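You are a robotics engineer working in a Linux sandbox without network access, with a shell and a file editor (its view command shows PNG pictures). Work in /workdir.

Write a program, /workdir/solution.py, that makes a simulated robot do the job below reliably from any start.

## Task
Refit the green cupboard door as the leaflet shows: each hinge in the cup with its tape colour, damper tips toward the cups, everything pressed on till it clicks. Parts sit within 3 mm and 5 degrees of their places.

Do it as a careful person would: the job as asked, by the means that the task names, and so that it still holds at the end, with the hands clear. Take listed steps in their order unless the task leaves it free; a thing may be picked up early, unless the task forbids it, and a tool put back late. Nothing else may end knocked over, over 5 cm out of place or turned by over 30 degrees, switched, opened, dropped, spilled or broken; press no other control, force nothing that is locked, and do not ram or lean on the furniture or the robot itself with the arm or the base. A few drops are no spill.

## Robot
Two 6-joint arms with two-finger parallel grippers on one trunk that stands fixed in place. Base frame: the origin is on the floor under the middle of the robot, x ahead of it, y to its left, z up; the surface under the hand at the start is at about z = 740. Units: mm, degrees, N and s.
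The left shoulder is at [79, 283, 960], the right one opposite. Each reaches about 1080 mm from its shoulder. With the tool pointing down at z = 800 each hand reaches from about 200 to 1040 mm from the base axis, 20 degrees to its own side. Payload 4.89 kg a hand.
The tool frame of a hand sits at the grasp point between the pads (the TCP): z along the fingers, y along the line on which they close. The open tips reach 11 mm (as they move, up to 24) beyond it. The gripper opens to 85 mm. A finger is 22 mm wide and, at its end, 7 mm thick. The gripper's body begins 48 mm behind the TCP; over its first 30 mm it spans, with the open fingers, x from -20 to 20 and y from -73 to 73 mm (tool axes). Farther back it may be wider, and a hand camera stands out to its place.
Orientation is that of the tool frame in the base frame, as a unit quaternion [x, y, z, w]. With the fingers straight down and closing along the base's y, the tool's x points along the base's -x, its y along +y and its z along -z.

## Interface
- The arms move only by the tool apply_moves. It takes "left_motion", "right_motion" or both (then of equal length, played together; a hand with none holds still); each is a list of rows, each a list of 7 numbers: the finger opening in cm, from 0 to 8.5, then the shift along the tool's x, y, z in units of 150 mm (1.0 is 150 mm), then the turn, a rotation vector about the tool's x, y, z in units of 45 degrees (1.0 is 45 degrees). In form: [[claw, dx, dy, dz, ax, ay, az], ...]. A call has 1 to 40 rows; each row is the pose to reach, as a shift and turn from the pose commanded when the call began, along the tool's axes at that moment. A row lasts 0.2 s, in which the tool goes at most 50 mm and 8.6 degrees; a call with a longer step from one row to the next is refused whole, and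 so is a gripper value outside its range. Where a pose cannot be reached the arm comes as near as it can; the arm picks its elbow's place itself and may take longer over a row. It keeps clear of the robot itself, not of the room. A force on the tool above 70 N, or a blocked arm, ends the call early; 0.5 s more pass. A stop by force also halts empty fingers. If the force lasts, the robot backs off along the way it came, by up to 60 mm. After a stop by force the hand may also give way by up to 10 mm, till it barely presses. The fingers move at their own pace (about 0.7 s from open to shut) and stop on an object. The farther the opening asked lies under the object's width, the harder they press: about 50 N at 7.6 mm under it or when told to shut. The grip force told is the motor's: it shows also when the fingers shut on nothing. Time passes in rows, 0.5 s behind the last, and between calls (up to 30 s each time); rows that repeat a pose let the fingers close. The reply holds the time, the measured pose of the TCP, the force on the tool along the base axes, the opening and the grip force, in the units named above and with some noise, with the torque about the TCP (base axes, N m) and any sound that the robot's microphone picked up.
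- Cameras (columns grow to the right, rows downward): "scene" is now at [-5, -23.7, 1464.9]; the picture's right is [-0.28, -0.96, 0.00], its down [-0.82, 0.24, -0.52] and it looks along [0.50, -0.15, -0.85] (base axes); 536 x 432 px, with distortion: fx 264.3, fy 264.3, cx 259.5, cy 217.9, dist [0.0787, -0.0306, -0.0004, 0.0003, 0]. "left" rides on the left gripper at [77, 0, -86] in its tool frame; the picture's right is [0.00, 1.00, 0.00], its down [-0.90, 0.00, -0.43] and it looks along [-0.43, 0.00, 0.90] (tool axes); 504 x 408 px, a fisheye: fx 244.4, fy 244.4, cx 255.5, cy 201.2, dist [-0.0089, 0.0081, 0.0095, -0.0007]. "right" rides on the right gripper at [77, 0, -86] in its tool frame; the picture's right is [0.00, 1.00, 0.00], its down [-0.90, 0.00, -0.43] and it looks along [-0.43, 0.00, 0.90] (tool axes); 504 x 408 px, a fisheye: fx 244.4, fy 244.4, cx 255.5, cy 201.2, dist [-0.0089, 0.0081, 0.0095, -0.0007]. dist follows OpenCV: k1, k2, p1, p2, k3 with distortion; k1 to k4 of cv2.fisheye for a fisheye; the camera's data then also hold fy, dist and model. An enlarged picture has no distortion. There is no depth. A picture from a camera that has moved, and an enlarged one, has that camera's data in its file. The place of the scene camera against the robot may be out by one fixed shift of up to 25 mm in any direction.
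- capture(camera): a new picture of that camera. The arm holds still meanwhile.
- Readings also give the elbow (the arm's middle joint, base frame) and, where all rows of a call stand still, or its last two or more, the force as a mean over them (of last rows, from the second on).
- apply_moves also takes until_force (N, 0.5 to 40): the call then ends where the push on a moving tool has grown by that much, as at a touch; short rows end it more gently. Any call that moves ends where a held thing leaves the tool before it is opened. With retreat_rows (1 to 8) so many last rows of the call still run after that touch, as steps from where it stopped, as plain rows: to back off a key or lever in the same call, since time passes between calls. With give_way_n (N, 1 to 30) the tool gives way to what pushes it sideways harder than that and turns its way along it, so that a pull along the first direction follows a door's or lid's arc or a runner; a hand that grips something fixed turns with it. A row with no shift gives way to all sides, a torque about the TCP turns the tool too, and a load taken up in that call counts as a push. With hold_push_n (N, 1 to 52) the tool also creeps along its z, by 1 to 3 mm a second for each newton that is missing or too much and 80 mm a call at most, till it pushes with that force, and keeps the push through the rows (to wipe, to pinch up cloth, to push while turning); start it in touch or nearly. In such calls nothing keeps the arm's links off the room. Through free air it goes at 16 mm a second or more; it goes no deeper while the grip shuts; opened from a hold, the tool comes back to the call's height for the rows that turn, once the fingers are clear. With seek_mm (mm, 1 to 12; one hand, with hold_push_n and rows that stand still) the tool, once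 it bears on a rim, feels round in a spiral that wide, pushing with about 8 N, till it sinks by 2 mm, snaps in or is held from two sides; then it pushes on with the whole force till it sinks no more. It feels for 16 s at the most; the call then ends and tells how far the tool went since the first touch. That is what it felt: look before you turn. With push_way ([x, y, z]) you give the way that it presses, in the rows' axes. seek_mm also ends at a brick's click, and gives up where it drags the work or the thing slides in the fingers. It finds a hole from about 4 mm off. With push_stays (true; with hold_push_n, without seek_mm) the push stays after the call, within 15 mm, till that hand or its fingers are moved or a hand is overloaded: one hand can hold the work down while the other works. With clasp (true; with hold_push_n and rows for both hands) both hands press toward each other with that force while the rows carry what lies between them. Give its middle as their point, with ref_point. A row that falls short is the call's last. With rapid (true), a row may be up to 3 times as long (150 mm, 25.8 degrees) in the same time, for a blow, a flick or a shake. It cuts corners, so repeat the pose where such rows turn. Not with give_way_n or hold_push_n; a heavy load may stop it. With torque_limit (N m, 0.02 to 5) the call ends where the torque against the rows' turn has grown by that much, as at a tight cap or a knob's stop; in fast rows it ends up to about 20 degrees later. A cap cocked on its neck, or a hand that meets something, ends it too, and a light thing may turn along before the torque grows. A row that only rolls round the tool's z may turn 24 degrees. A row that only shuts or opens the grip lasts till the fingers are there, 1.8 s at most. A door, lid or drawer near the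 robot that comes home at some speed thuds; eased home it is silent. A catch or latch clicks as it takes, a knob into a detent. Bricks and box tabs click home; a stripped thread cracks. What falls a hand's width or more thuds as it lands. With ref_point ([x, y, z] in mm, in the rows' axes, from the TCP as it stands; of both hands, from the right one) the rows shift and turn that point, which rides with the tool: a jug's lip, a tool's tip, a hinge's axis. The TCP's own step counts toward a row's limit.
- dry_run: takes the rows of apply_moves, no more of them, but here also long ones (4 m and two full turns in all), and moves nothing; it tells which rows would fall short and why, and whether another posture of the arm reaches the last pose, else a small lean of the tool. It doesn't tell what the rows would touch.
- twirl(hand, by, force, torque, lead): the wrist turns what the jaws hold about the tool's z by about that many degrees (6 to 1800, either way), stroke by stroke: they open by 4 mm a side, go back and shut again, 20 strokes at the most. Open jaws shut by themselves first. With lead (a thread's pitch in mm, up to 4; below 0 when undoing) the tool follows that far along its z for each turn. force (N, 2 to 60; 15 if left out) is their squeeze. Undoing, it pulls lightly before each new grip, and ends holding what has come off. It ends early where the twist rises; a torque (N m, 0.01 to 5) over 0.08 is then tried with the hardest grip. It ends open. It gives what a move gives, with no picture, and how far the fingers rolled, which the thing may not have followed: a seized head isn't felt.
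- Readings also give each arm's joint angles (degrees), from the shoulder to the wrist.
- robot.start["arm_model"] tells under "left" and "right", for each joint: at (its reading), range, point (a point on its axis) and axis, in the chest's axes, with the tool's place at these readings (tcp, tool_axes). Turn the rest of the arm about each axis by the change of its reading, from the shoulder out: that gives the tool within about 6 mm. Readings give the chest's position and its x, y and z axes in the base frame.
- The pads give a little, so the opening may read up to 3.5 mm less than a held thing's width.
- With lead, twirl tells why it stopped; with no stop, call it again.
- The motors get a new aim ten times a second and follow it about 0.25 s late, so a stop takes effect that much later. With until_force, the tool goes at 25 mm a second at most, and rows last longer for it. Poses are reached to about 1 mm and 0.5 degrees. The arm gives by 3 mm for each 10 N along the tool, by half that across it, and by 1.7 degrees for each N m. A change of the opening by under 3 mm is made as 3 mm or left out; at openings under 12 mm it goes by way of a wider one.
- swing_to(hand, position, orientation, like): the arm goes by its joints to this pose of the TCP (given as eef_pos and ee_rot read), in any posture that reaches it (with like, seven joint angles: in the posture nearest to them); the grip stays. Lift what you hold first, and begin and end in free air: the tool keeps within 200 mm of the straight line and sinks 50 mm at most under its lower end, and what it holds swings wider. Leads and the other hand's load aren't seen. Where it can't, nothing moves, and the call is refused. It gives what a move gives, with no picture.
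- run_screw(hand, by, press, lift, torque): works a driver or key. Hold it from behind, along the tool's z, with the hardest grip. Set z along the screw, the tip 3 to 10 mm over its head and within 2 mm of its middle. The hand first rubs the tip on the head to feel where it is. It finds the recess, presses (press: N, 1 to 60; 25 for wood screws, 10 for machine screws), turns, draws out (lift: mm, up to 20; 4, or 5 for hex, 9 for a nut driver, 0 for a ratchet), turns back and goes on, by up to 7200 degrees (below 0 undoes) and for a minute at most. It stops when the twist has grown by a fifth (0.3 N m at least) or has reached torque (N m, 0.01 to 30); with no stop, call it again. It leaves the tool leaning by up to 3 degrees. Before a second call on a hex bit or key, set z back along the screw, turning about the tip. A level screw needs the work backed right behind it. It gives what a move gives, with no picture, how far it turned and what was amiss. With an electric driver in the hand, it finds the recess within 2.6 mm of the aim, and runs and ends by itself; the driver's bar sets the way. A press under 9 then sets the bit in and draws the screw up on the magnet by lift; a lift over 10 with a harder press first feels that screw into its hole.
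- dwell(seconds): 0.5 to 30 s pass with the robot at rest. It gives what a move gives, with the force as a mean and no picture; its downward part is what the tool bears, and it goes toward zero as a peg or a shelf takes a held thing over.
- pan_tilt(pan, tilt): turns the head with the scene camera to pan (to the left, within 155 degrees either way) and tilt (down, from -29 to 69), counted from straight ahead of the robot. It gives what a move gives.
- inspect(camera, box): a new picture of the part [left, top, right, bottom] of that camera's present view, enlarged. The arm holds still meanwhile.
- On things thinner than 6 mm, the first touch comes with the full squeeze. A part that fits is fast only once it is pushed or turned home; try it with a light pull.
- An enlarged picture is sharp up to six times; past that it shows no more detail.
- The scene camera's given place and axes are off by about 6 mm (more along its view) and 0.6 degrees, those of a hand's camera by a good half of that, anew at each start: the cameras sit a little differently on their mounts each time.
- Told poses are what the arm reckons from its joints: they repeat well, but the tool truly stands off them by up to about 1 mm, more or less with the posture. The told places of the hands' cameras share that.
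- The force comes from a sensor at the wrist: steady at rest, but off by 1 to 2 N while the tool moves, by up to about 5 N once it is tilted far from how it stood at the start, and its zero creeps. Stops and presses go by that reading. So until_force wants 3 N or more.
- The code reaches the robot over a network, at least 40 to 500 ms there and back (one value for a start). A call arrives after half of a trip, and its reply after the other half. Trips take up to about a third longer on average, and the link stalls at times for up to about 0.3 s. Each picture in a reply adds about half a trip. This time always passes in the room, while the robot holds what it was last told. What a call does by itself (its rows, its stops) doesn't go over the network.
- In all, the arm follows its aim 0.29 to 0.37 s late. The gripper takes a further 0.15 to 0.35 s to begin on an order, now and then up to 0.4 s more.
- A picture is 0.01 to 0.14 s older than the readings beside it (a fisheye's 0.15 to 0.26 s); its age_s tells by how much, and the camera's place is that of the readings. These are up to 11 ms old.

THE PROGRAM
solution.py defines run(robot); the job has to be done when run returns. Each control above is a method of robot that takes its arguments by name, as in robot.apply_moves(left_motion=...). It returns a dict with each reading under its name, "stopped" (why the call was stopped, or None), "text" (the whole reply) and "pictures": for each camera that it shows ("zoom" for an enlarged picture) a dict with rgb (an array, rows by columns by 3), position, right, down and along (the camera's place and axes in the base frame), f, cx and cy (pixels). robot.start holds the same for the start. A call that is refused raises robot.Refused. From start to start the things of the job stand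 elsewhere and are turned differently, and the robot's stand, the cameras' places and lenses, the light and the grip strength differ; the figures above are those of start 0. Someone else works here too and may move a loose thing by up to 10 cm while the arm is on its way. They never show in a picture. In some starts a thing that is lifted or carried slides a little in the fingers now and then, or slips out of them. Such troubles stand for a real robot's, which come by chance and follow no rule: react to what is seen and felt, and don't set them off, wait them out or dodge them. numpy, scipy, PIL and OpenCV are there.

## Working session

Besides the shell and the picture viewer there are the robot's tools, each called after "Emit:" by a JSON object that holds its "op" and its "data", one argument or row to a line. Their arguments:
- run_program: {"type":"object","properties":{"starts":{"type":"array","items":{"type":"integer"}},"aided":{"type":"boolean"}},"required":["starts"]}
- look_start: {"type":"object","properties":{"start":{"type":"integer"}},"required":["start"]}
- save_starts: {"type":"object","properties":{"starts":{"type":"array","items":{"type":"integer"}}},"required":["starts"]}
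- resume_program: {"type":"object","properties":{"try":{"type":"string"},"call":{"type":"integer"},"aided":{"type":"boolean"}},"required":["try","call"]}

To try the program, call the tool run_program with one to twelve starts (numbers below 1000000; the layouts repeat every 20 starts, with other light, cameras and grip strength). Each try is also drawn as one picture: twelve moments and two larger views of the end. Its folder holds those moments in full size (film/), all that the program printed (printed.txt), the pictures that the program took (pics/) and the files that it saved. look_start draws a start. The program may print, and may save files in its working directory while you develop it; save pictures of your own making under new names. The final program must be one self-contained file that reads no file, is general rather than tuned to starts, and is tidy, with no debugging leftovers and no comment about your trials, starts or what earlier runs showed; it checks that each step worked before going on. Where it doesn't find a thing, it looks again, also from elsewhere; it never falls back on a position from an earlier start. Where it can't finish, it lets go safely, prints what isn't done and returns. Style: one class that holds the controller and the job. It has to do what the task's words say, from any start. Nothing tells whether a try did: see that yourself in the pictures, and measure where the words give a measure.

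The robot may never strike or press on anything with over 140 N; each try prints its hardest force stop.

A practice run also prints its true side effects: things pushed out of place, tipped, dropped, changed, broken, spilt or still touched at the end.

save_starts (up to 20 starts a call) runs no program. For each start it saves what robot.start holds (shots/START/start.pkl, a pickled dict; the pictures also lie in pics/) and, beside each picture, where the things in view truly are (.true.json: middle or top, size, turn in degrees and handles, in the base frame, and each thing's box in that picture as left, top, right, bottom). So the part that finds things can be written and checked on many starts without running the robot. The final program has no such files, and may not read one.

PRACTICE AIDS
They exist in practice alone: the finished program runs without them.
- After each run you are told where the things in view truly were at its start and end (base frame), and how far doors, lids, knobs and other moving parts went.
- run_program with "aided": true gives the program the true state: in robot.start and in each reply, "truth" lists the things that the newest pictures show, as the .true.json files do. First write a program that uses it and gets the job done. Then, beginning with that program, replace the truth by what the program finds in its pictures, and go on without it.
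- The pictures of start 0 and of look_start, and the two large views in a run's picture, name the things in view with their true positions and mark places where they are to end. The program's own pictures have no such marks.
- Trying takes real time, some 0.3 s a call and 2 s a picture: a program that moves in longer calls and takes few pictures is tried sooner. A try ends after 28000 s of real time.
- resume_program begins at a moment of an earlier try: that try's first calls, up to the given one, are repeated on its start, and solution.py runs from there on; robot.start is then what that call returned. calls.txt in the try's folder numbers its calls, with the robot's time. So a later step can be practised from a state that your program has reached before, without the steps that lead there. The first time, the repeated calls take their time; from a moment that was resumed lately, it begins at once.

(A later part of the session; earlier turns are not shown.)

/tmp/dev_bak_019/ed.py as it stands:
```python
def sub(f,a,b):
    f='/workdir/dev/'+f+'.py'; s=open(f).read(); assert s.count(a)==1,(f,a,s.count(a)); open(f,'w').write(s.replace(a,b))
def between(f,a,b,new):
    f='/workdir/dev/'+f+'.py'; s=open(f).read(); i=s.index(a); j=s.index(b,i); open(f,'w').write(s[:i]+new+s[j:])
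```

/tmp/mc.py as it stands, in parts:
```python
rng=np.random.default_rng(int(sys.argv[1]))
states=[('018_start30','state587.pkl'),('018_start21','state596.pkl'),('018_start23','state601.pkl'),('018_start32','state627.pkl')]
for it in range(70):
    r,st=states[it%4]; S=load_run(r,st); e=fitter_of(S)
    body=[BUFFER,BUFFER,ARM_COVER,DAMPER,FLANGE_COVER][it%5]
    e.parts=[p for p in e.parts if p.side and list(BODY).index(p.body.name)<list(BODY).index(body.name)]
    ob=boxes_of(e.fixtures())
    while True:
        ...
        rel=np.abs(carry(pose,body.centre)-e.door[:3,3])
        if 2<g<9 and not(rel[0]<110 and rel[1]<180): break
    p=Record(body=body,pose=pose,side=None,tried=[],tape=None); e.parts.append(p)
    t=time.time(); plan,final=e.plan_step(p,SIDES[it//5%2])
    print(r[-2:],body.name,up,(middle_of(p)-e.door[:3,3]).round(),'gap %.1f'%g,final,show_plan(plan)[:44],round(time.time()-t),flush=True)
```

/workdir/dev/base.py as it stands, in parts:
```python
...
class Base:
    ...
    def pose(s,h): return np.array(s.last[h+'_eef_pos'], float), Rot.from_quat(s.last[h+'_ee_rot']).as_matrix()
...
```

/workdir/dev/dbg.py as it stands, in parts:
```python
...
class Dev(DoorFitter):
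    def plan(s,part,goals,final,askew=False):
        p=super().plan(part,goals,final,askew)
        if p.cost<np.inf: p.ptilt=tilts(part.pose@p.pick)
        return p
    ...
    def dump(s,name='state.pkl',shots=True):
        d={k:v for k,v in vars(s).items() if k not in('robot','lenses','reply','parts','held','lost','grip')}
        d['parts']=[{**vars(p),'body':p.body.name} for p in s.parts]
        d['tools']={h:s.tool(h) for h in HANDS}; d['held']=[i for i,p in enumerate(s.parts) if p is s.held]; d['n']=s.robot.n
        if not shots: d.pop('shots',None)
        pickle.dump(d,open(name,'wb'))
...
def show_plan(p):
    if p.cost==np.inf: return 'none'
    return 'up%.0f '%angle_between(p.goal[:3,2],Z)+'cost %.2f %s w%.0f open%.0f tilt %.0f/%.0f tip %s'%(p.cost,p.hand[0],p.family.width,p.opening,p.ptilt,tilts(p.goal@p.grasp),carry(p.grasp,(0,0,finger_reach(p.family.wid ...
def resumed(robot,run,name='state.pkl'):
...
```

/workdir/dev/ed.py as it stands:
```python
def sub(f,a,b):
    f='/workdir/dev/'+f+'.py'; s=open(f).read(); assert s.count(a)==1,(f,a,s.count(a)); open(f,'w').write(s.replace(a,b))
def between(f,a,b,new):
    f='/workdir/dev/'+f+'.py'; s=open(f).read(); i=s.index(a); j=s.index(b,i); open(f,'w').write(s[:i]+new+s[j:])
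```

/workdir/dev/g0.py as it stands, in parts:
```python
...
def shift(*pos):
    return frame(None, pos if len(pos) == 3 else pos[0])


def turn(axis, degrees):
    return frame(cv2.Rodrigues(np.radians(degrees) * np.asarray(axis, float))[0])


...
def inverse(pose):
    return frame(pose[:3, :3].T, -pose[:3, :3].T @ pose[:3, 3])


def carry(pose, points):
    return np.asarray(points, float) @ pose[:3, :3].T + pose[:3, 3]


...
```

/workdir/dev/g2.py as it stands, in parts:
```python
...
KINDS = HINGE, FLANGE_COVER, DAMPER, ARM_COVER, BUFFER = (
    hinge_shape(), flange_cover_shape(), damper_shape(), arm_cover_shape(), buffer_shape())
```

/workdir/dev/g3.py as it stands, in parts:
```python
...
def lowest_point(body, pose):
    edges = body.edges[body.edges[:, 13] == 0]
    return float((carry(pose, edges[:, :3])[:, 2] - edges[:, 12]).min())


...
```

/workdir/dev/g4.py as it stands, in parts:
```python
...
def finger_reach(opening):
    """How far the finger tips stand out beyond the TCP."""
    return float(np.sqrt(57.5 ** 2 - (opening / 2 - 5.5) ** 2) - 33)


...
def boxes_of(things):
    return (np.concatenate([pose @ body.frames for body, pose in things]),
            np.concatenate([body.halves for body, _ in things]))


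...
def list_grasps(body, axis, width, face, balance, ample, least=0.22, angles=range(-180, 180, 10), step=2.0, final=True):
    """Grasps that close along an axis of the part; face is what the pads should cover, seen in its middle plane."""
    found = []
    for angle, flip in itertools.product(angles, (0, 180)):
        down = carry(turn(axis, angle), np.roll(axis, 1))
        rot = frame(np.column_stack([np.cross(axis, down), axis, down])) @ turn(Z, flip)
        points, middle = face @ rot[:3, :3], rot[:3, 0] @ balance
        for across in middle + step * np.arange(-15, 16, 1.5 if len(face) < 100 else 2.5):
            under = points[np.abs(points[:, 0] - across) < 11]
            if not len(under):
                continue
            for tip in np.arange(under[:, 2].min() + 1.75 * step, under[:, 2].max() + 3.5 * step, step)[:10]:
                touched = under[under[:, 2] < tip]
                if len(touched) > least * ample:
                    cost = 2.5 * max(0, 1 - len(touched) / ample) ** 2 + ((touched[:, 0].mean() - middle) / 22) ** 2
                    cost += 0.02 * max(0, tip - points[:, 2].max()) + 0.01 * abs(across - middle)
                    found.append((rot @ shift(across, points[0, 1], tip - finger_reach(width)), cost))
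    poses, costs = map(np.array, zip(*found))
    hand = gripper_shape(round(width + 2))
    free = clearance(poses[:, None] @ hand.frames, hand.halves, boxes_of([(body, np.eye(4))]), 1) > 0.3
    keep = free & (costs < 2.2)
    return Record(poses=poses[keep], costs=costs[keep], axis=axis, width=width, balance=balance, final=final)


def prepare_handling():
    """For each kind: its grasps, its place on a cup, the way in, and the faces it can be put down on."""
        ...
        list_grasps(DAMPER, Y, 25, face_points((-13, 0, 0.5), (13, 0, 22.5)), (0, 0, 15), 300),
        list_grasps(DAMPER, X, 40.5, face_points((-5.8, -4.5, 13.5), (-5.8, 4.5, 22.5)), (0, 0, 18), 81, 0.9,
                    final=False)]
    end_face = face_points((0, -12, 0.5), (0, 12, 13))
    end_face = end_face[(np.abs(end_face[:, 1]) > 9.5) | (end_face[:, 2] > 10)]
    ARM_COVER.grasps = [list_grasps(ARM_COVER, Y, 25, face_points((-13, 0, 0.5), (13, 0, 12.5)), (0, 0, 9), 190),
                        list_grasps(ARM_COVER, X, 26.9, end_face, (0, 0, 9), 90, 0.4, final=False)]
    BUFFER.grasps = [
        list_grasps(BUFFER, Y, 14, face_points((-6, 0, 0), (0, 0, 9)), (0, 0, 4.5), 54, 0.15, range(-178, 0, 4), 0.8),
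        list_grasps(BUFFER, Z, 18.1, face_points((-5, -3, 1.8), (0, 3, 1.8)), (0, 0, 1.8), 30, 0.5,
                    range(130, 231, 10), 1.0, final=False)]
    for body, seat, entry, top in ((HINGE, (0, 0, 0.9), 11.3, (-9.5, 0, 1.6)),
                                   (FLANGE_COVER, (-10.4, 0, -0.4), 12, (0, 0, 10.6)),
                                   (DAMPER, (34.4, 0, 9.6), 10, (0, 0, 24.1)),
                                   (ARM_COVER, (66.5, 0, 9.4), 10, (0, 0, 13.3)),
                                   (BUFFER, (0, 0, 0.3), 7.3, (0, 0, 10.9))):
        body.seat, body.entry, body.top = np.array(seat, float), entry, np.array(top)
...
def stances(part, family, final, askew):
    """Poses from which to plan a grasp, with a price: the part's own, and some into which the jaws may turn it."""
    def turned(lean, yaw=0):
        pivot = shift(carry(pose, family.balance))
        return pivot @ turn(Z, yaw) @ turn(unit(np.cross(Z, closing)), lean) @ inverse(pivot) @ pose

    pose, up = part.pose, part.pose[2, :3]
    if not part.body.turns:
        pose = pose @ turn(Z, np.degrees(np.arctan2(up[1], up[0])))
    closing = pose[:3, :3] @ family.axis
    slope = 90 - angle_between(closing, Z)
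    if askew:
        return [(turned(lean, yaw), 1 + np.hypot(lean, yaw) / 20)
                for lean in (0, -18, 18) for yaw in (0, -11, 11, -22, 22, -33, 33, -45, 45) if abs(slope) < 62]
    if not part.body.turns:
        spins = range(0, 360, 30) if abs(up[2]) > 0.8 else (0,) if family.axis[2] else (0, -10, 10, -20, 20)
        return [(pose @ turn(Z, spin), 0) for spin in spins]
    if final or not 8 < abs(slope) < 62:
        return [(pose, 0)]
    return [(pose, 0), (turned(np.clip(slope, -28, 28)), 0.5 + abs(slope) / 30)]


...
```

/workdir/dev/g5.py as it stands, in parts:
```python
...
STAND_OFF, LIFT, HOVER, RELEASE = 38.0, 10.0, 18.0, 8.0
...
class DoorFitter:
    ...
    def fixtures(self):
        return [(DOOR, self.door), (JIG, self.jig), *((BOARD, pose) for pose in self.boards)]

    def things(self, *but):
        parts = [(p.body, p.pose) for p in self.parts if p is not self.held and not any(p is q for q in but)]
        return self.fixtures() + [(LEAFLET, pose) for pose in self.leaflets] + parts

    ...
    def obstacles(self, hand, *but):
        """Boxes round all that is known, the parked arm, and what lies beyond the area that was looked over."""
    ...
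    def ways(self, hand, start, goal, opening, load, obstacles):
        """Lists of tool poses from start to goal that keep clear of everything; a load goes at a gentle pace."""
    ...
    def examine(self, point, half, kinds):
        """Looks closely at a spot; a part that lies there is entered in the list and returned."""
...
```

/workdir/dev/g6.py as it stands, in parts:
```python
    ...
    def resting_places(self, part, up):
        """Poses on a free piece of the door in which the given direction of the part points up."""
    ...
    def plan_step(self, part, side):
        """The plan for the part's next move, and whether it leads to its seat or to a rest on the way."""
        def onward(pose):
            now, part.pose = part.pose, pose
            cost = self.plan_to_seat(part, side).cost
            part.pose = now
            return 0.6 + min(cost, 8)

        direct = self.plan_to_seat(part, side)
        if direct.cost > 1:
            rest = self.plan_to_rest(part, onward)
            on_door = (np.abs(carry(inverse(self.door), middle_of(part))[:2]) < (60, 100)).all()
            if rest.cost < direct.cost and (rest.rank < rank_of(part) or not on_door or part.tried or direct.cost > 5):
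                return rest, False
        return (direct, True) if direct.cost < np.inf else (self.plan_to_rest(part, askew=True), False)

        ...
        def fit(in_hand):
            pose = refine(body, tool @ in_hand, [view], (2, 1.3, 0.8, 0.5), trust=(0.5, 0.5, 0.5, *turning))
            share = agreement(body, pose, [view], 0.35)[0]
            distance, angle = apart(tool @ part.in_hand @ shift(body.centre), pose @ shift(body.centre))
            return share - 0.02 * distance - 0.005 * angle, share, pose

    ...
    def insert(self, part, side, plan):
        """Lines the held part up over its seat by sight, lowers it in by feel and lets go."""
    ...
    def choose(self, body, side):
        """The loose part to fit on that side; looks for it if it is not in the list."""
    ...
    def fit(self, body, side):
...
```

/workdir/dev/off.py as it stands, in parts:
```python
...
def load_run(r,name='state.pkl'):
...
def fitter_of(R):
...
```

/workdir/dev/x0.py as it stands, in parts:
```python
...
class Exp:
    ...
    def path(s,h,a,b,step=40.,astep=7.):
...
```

```bash
cd /workdir; python3 - <<'EOF'
import sys; sys.path.insert(0,'/workdir/dev')
from ed import *
sub('g4','54, 0.15, range(-178, 0, 4), 0.8)','54, 0.4, range(-178, 0, 4), 0.8)')
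sub('g4','for across in middle + step * np.arange(-15, 16, 1.5 if len(face) < 100 else 2.5):','for across in middle + np.arange(-30, 31, step + (1 if len(face) < 100 else 3)):')
sub('g4','(0, -10, 10, -20, 20)','(0, -15, 15)')
sub('g6','''        if direct.cost > 1:
''','''        if direct.cost > (1 if part.body.turns else 2.5):
''')
EOF
dev/o <<'EOF'
t=time.time(); prepare_handling(); print(time.time()-t,[(b.name,[len(f.poses) for f in b.grasps]) for b in KINDS])
d='/workdir/runs/019_start37'
L=[l[4:] for l in open(d+'/log.txt') if l.startswith('  >')]
for a,b in list(zip(L,L[1:]))[::1]:
    if a.startswith('STATE') and b.startswith('plan') and 'none' not in b:
        w=b.split(' True')[0].split(' False')[0].split(); side=int(w[-1]); body=BODY[' '.join(w[1:-1])]
        e=fitter_of(load_run(d,f'state{a.split()[1]}.pkl'))
        try: p=e.choose(body,side)
        except Exception: continue
        t=time.time(); plan,final=e.plan_step(p,side); t1=time.time()-t
        start=shift(0,0,LIFT)@p.pose@plan.pick; goal=shift(0,0,body.entry+9 if final else HOVER)@plan.goal@plan.grasp; ih=inverse(plan.grasp)
        t=time.time(); poses=next(e.ways(plan.hand,start,goal,plan.family.width,(body,ih),e.obstacles(plan.hand,p)))
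        print(body.name,side,final,show_plan(plan)[:46],'%.0fs %.1fs'%(t1,time.time()-t),len(poses),[round(lowest_point(body,q@ih)-e.floor) for q in poses[::2]])
EOF
```

```text
1.0416538715362549 [('hinge', [3092, 284]), ('flange cover', [3504, 5320]), ('damper', [4124, 1560]), ('arm cover', [3956, 3280]), ('buffer', [7298, 1458])]
hinge -1 True up0 cost 0.03 r w18 open30 tilt 9/0 tip [26.   0s 0.1s 28 [20, 23, 20, 17, 19, 21, 23, 26, 33, 35, 42, 45, 42, 45]
hinge 1 True up0 cost 0.04 r w18 open30 tilt 0/0 tip [26.   0s 0.1s 13 [22, 35, 43, 41, 45, 43, 41]
flange cover -1 True up0 cost 0.18 r w70 open82 tilt 0/0 tip [-0.   0s 0.1s 28 [22, 42, 45, 43, 41, 45, 43, 41, 44, 43, 41, 44, 48, 51]
flange cover 1 True up0 cost 0.05 r w70 open82 tilt 0/0 tip [-0.   0s 0.1s 12 [42, 44, 46, 48, 50, 51]
damper -1 True up0 cost 0.00 r w25 open37 tilt 0/0 tip [-0.   0s 0.1s 32 [12, 15, 18, 22, 25, 28, 31, 34, 38, 41, 44, 47, 51, 54, 62, 65]
damper 1 True up0 cost 0.10 l w25 open37 tilt 0/0 tip [-0.   0s 0.1s 31 [20, 24, 22, 21, 24, 28, 31, 35, 38, 41, 45, 53, 57, 60, 64, 61]
arm cover 1 True up0 cost 0.01 l w25 open37 tilt 0/0 tip [-0.   0s 0.1s 29 [17, 21, 24, 23, 27, 31, 34, 38, 42, 45, 59, 73, 77, 80, 60]
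arm cover -1 True up0 cost 0.21 r w25 open37 tilt 11/10 tip [-0. 0s 0.1s 16 [26, 43, 45, 53, 71, 79, 81, 70]
buffer -1 True up10 cost 2.04 r w14 open26 tilt 8/72 tip [-4. 4s 0.1s 28 [11, 19, 32, 39, 41, 34, 26, 28, 30, 32, 33, 40, 42, 45]
buffer -1 True up10 cost 2.06 r w14 open26 tilt 8/72 tip [-4. 5s 0.1s 28 [11, 14, 17, 24, 27, 24, 26, 28, 30, 32, 33, 40, 42, 45]
buffer -1 True up10 cost 2.08 r w14 open26 tilt 8/72 tip [-4. 4s 0.1s 26 [11, 14, 17, 20, 22, 24, 26, 29, 31, 33, 34, 42, 45]
buffer 1 False up90 cost 2.85 r w18 open30 tilt 0/0 tip [-4.2 17s 0.1s 19 [25, 43, 42, 42, 41, 46, 45, 45, 44, 49]
buffer 1 True up10 cost 2.05 r w14 open26 tilt 8/72 tip [-4. 7s 0.1s 21 [41, 42, 42, 46, 46, 46, 46, 45, 45, 41, 42]
```

```bash
cd /workdir; cat > dev/e6.py <<'EOF'
def run(robot):
    e=resumed(robot,'019_start39','state261.pkl')
    try:
        e.examine(np.array([762.,-60,757]),84,[HINGE])
        e.fit(HINGE,1)
    except Exception: print(traceback.format_exc()[-600:])
    e.dump()
EOF
dev/b e6; python3 - <<'EOF'
s=open('/tmp/mc.py').read()
s=s.replace("ob=boxes_of(e.fixtures())","ob=boxes_of(e.things())").replace("range(70)","range(60)")
s=s.replace("        fr,hv=","        if it%2: pose[:2,3]=e.door[:2,3]+(rng.uniform(112,138),rng.uniform(-135,135))-(pose[:2,:3]@body.centre)\n        fr,hv=").replace("if 2<g<9","if 0.3<g<9")
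s=s.replace("print(r[-2:],","print('GAP' if it%2 else 'wall',r[-2:],").replace("states[it%4]","states[it//2%4]")
open('/tmp/mc.py','w').write(s)
EOF
(timeout 1500 dev/o 1 < /tmp/mc.py > /tmp/mc1.txt 2>&1 &)
```

```text
built
```

Emit:
{"op": "resume_program", "data": {
  "try": "019_start39",
  "call": 261,
  "aided": true
}}

```text
start 39: the program ran to its end; ended at 1090 s after 372 calls; force stops 0; side effects: none; picture: runs/020_start39/film.png
truly, at the start (base frame, mm): blue taped hinge middle [686.0, -19.0, 766.0], turned 72.0 degrees; yellow taped hinge middle [748.0, -581.0, 766.0], turned -18.0 degrees; flange cover middle [508.0, -33.0, 755.0], turned -147.0 degrees; flange cover middle [659.0, -641.0, 751.0], turned 85.0 degrees; hinge damper middle [522.0, 94.0, 752.0], turned 58.0 degrees; hinge damper middle [452.0, -497.0, 752.0], turned 83.0 degrees; arm cover middle [418.0, -51.0, 752.0], turned -86.0 degrees; arm cover middle [506.0, -640.0, 747.0], turned 31.0 degrees; door buffer middle [439.0, -309.0, 747.0], turned -64.0 degrees; door buffer middle [430.0, -538.0, 747.0], turned -151.0 degrees; green cupboard door middle [575.0, -280.0, 761.0], turned -90.0 degrees; fittings board middle [578.0, -7.0, 752.0], turned -90.0 degrees; fittings board middle [631.0, -557.0, 752.0], turned -91.0 degrees; leaflet middle [899.0, -141.0, 873.0], turned -91.0 degrees
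truly, at the end (base frame, mm): blue taped hinge middle [550.0, -280.0, 787.0], turned 16.0 degrees; yellow taped hinge middle [708.0, -385.0, 776.0], turned -90.0 degrees; flange cover middle [508.0, -33.0, 755.0], turned -147.0 degrees; flange cover middle [659.0, -641.0, 751.0], turned 85.0 degrees; hinge damper middle [522.0, 94.0, 752.0], turned 58.0 degrees; hinge damper middle [452.0, -497.0, 752.0], turned 83.0 degrees; arm cover middle [418.0, -51.0, 752.0], turned -86.0 degrees; arm cover middle [506.0, -640.0, 747.0], turned 31.0 degrees; door buffer middle [439.0, -309.0, 747.0], turned -64.0 degrees; door buffer middle [430.0, -538.0, 747.0], turned -151.0 degrees; green cupboard door middle [575.0, -280.0, 761.0], turned -90.0 degrees; fittings board middle [578.0, -7.0, 752.0], turned -90.0 degrees; fittings board middle [631.0, -557.0, 752.0], turned -91.0 degrees; leaflet middle [899.0, -141.0, 873.0], turned -91.0 degrees
Traceback (most recent call last):
  File "solution.py", line 1948, in run
    e.fit(HINGE,1)
    ~~~~~^^^^^^^^^
  File "solution.py", line 1845, in fit
    raise Hopeless(f"the {body.name} could not be fitted")
<run_path>.Hopeless: the hinge could not be fitted
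```

```bash
cd /workdir; grep '^  >' runs/020_start39/log.txt | grep -v -E "STATE|confirm" | cut -c5-150 | head -20; grep -v zoom runs/020_start39/log.txt | sed -n '/> plan/,/> examine/p' | head -14 | cut -c1-130; cut -d' ' -f1 /tmp/mc1.txt | sort | uniq -c; grep none /tmp/mc1.txt
```

```text
examine right [762. -60. 757.] (hinge 0.55 73.28 [761.94 -59.75 757.22] 139.48) [18s]
outline 0.54 [  6. 274. -21.] 0.00 [70s]
outline 0.54 [  58. -278.  -21.] -1.50 [71s]
outline 0.55 [228. 140. -31.] -1.00 [71s]
outline 0.18 [ 240. -678.  -31.] 0.00 [71s]
outline 0.54 [-186.  410.  -31.] 0.00 [72s]
hint [ 757.18 -119.42  751.46] (hinge 0.54 65.85) [73s]
examine left [761.83 -59.82 757.11] (hinge 0.59 89.67 [761.56 -59.35 757.79] 139.50) [91s]
plan hinge 1 False up180 cost 10.88 l w18 open30 tilt 13/0 tip [36. -0. 15.] [92s]
examine right [ 550.26 -278.79  782.46] (hinge 0.57 77.28 [ 549.37 -278.21  787.19] 178.90) [159s]
plan hinge 1 False up180 cost 8.70 r w18 open30 tilt 1/0 tip [31.  0. 15.] [159s]
examine right [ 549.58 -279.65  782.46] (hinge 0.56 73.67 [ 549.3  -279.63  786.98] 179.09) [208s]
plan hinge 1 False up180 cost 8.70 r w18 open30 tilt 1/0 tip [31.  0. 15.] [209s]
examine right [ 550.36 -279.43  782.46] (hinge 0.57 77.91 [ 550.05 -279.27  786.96] 179.00) [257s]
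plan hinge 1 False up180 cost 8.70 r w18 open30 tilt 1/0 tip [31.  0. 15.] [258s]
examine right [ 550.87 -279.31  782.46] (hinge 0.57 77.96 [ 550.46 -279.01  786.96] 178.51) [306s]
plan hinge 1 False up180 cost 8.70 r w18 open30 tilt 1/0 tip [31.  0. 15.] [307s]
examine right [ 550.21 -278.78  782.46] (hinge 0.56 75.34 [ 549.98 -279.23  787.05] 178.66) [356s]
plan hinge 1 False up180 cost 8.70 r w18 open30 tilt 1/0 tip [31.  0. 15.] [356s]
examine right [ 550.05 -279.81  782.46] (hinge 0.57 77.41 [ 549.53 -279.59  787.07] 179.08) [404s]
  > plan hinge 1 False up180 cost 10.88 l w18 open30 tilt 13/0 tip [36. -0. 15.] [92s]
#58 t517 apply l rows23 w30  [759.5 -67.3 840.5] F [-0.2 -0.8  0.7] gap 30.4 0.1  
#59 t520 apply l rows15 w30  [757.7 -71.4 810.2] F [-0.2 -1.2  0.7] gap 30.4 0.1  
  > confirm hinge 0.65 451.00 [ 0.18 -0.09 -0.1 ] 0.02 [104s]
#62 t523 apply l rows9 w30 {'until_force': 5} [764.  -68.5 778.1] F [-0.4 -1.2  0.8] gap 30.4 0.0  
#63 t525 apply l rows5 w30 {'until_force': 4} [764.7 -69.  773.3] F [-0.2 -0.9  0.8] gap 30.4 0.1  
#64 t527 apply l rows6 w10  [765.6 -68.8 775.3] F [-0.6 -0.5  3.6] gap 18.3 63.0  
#65 t529 apply l rows3 w10  [765.4 -68.4 783.5] F [-0.2 -0.7 -0.2] gap 18.3 62.9  
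#67 t534 apply l rows24 w10  [ 578.7 -240.7  813.2] F [ 0.3 -0.1 -0.6] gap 18.3 63.0  
#68 t536 apply l rows8 w10  [ 547.6 -269.3  818.4] F [ 0.4  0.2 -0.8] gap 18.3 62.8  
#69 t539 apply l rows34 w10 {'until_force': 4} [ 547.5 -269.2  805.6] F [-0.6  0.   0.6] gap 18.3 63.2 stopped in row 11 (left han
#70 t542 apply l rows6 w26  [ 547.5 -269.2  805.6] F [-0.5  0.   0.6] gap 26.7 0.1  
#71 t544 apply l rows9 w26  [ 547.4 -269.4  844. ] F [ 0.   0.1 -0.3] gap 26.7 0.2  
#73 t551 apply l rows29 w85  [ 336.2  287.9 1471.1] F [-0.5 -0.3 -0.4] gap 85.2 0.0  
     30 GAP
     30 wall
GAP 21 damper [0. 0. 1.] [124. -78. -19.] gap 0.8 False none 24
GAP 23 buffer [1. 0. 0.] [128. -65. -24.] gap 3.3 False none 67
GAP 30 flange cover [0. 0. 1.] [123.  50. -26.] gap 1.3 False none 37
GAP 21 buffer [1. 0. 0.] [ 125. -100.  -24.] gap 4.8 False none 87
GAP 23 damper [0. 0. 1.] [125. -85. -19.] gap 0.4 False none 28
GAP 30 arm cover [-1. -0. -0.] [124. -95. -18.] gap 5.7 False none 23
wall 21 damper [0. 1. 0.] [ 82. 204. -18.] gap 0.8 False none 10
GAP 21 flange cover [-0. -0. -1.] [113.  73. -26.] gap 1.3 False none 40
GAP 21 arm cover [1. 0. 0.] [127.  75. -18.] gap 0.7 False none 20
wall 23 damper [0. 1. 0.] [-127.   93.  -18.] gap 2.5 False none 7
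GAP 23 flange cover [1. 0. 0.] [127.  75. -19.] gap 4.5 False none 17
GAP 32 buffer [1. 0. 0.] [125. -88. -24.] gap 4.5 False none 67
GAP 30 damper [0. 1. 0.] [124.  95. -18.] gap 2.2 False none 9
wall 23 buffer [1. 0. 0.] [ 130. -182.  -24.] gap 3.8 False none 75
GAP 32 flange cover [0. 0. 1.] [118. -19. -26.] gap 1.3 False none 33
GAP 23 buffer [1. 0. 0.] [125. -79. -24.] gap 3.8 False none 77
GAP 32 arm cover [1. 0. 0.] [126. -29. -18.] gap 0.5 False none 20
GAP 21 buffer [1. 0. 0.] [129.  54. -24.] gap 0.4 False none 81
GAP 23 damper [-0. -1. -0.] [124. -65. -18.] gap 1.3 False none 10
GAP 30 arm cover [1. 0. 0.] [124.  66. -18.] gap 0.3 False none 21
GAP 21 flange cover [0. 0. 1.] [116. -81. -26.] gap 0.4 False none 33
```

```bash
cd /workdir; dev/o <<'EOF'
e=fitter_of(load_run('020_start39')); p=[p for p in e.parts if p.body is HINGE and not p.side][0]
for now in (180,139,-139):
    up=turn(X,now)[:3,2]
    for yaw in (0,3):
        p.pose=e.resting_places(p,up)[yaw]; p.tried=[]
        out=[]
        for roll in (45,55,65,75,-45,-55,-65,-75,135,-135,125):
            pl=e.plan(p,e.resting_places(p,turn(X,roll)[:3,2]),False)
            if pl.cost<np.inf: out.append('%d: %s'%(roll,show_plan(pl).split('tip')[0].split('cost')[1]))
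        print(now,yaw,out)
EOF
```

```text
Traceback (most recent call last):
  File "/tmp/o_5859.py", line 1928, in <module>
    e=fitter_of(load_run('020_start39')); p=[p for p in e.parts if p.body is HINGE and not p.side][0]
                                            ~~~~~~~~~~~~~~~~~~~~~~~~~~~~~~~~~~~~~~~~~~~~~~~~~~~~~~^^^
IndexError: list index out of range
```

```bash
cd /workdir; dev/o <<'EOF'
e=fitter_of(load_run('020_start39')); p=Record(body=HINGE,side=None,tape=None,pose=np.eye(4)); e.parts.append(p)
for now in (180,139,-139):
    up=turn(X,now)[:3,2]
    for yaw in (0,3):
        p.pose=e.resting_places(p,up)[yaw]; p.tried=[]
        out=[]
        for roll in (45,55,65,75,-45,-55,-65,-75,135,-135,125):
            pl=e.plan(p,e.resting_places(p,turn(X,roll)[:3,2]),False)
            if pl.cost<np.inf: out.append('%d: %s'%(roll,show_plan(pl).split('tip')[0].split('cost')[1]))
        print(now,yaw,out)
f=HINGE.grasps[1]; print(np.unique(f.poses[:,:3,2].round(1),axis=0).tolist(), np.unique(carry(np.eye(4),(f.poses@[0,0,finger_reach(16),1])[:,:3]).round(),axis=0)[::12].tolist())
EOF
```

```text
180 0 ['135:  1.75 r w18 open30 tilt 0/45 ', '-135:  1.75 r w18 open30 tilt 0/45 ', '125:  1.57 r w18 open30 tilt 0/55 ']
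180 3 ['135:  1.75 r w18 open30 tilt 0/45 ', '-135:  1.75 r w18 open30 tilt 0/45 ', '125:  1.57 r w18 open30 tilt 0/55 ']
139 0 ['45:  2.61 r w16 open28 tilt 21/45 ', '55:  2.51 r w16 open28 tilt 21/35 ', '65:  2.43 r w16 open28 tilt 21/25 ', '75:  2.38 r w16 open28 tilt 21/15 ', '135:  3.11 r w18 open25 tilt 41/45 ', '-135:  3.11 r w18 open25 tilt 41/45 ', '125:  2.51 r w16 open28 tilt 21/35 ']
139 3 ['45:  2.61 r w16 open28 tilt 21/45 ', '55:  2.51 r w16 open28 tilt 21/35 ', '65:  2.43 r w16 open28 tilt 21/25 ', '75:  2.38 r w16 open28 tilt 21/15 ', '135:  3.11 r w18 open25 tilt 41/45 ', '-135:  3.11 r w18 open25 tilt 41/45 ', '125:  2.51 r w16 open28 tilt 21/35 ']
-139 0 ['-45:  2.61 r w16 open28 tilt 21/45 ', '-55:  2.51 r w16 open28 tilt 21/35 ', '-65:  2.43 r w16 open28 tilt 21/25 ', '-75:  2.38 r w16 open28 tilt 21/15 ', '135:  3.11 r w18 open25 tilt 41/45 ', '-135:  3.11 r w18 open25 tilt 41/45 ', '125:  2.94 r w18 open25 tilt 41/55 ']
-139 3 ['-45:  2.61 r w16 open28 tilt 21/45 ', '-55:  2.51 r w16 open28 tilt 21/35 ', '-65:  2.43 r w16 open28 tilt 21/25 ', '-75:  2.38 r w16 open28 tilt 21/15 ', '135:  3.14 r w18 open25 tilt 41/45 ', '-135:  3.14 r w18 open25 tilt 41/45 ', '125:  2.96 r w18 open25 tilt 41/55 ']
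[[-0.9, -0.5, 0.0], [-0.9, 0.5, 0.0], [-0.8, -0.6, 0.0], [-0.8, 0.6, 0.0], [-0.6, -0.8, 0.0], [-0.6, 0.8, 0.0], [-0.5, -0.9, 0.0], [-0.5, 0.9, 0.0], [-0.3, -0.9, 0.0], [-0.3, 0.9, 0.0], [-0.2, -1.0, 0.0], [-0.2, 1.0, 0.0], [0.0, -1.0, 0.0], [0.0, 1.0, 0.0], [0.2, -1.0, 0.0], [0.2, 1.0, 0.0], [0.3, -0.9, 0.0], [0.3, 0.9, 0.0], [0.5, -0.9, 0.0], [0.5, 0.9, 0.0], [0.6, -0.8, 0.0], [0.6, 0.8, 0.0], [0.8, -0.6, 0.0], [0.8, 0.6, 0.0]] [[26.0, -8.0, 11.0], [30.0, 4.0, 11.0], [32.0, -5.0, 11.0], [33.0, -4.0, 11.0], [33.0, 12.0, 11.0], [38.0, -6.0, 11.0], [39.0, -6.0, 11.0], [47.0, -7.0, 11.0], [58.0, -9.0, 11.0], [75.0, -4.0, 11.0]]
```

```bash
cd /workdir && ls dev && wc -l dev/g*.py dev/dbg.py && cat dev/b && cat dev/e6.py && cat dev/e8.py
```

```text
b
base.py
dbg.py
e1.py
e2.py
e3.py
e4.py
e5.py
e6.py
e7.py
e8.py
e9.py
ed.py
g0.py
g1.py
g2.py
g3.py
g4.py
g5.py
g6.py
geo_hinge.py
geo_rest.py
lib.py
mont.py
o
off.py
sum
t_find.py
x0.py
   114 dev/g0.py
   249 dev/g1.py
    84 dev/g2.py
   352 dev/g3.py
   221 dev/g4.py
   456 dev/g5.py
   399 dev/g6.py
    24 dev/geo_hinge.py
    42 dev/geo_rest.py
    68 dev/dbg.py
  2009 total
#!/bin/bash
cd /workdir; cat dev/g[0-6].py dev/dbg.py dev/${1:-e8}.py > solution.py; python3 -m py_compile solution.py && echo built
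def run(robot):
    e=resumed(robot,'019_start39','state261.pkl')
    try:
        e.examine(np.array([762.,-60,757]),84,[HINGE])
        e.fit(HINGE,1)
    except Exception: print(traceback.format_exc()[-600:])
    e.dump()
def run(robot):
    e=Dev(Spy(robot))
    try: e.run()
    except Exception: print(traceback.format_exc()[-600:])
    e.dump(); print('real',round(time.time()-e.robot.t0),'cpu',round(time.process_time()))
```

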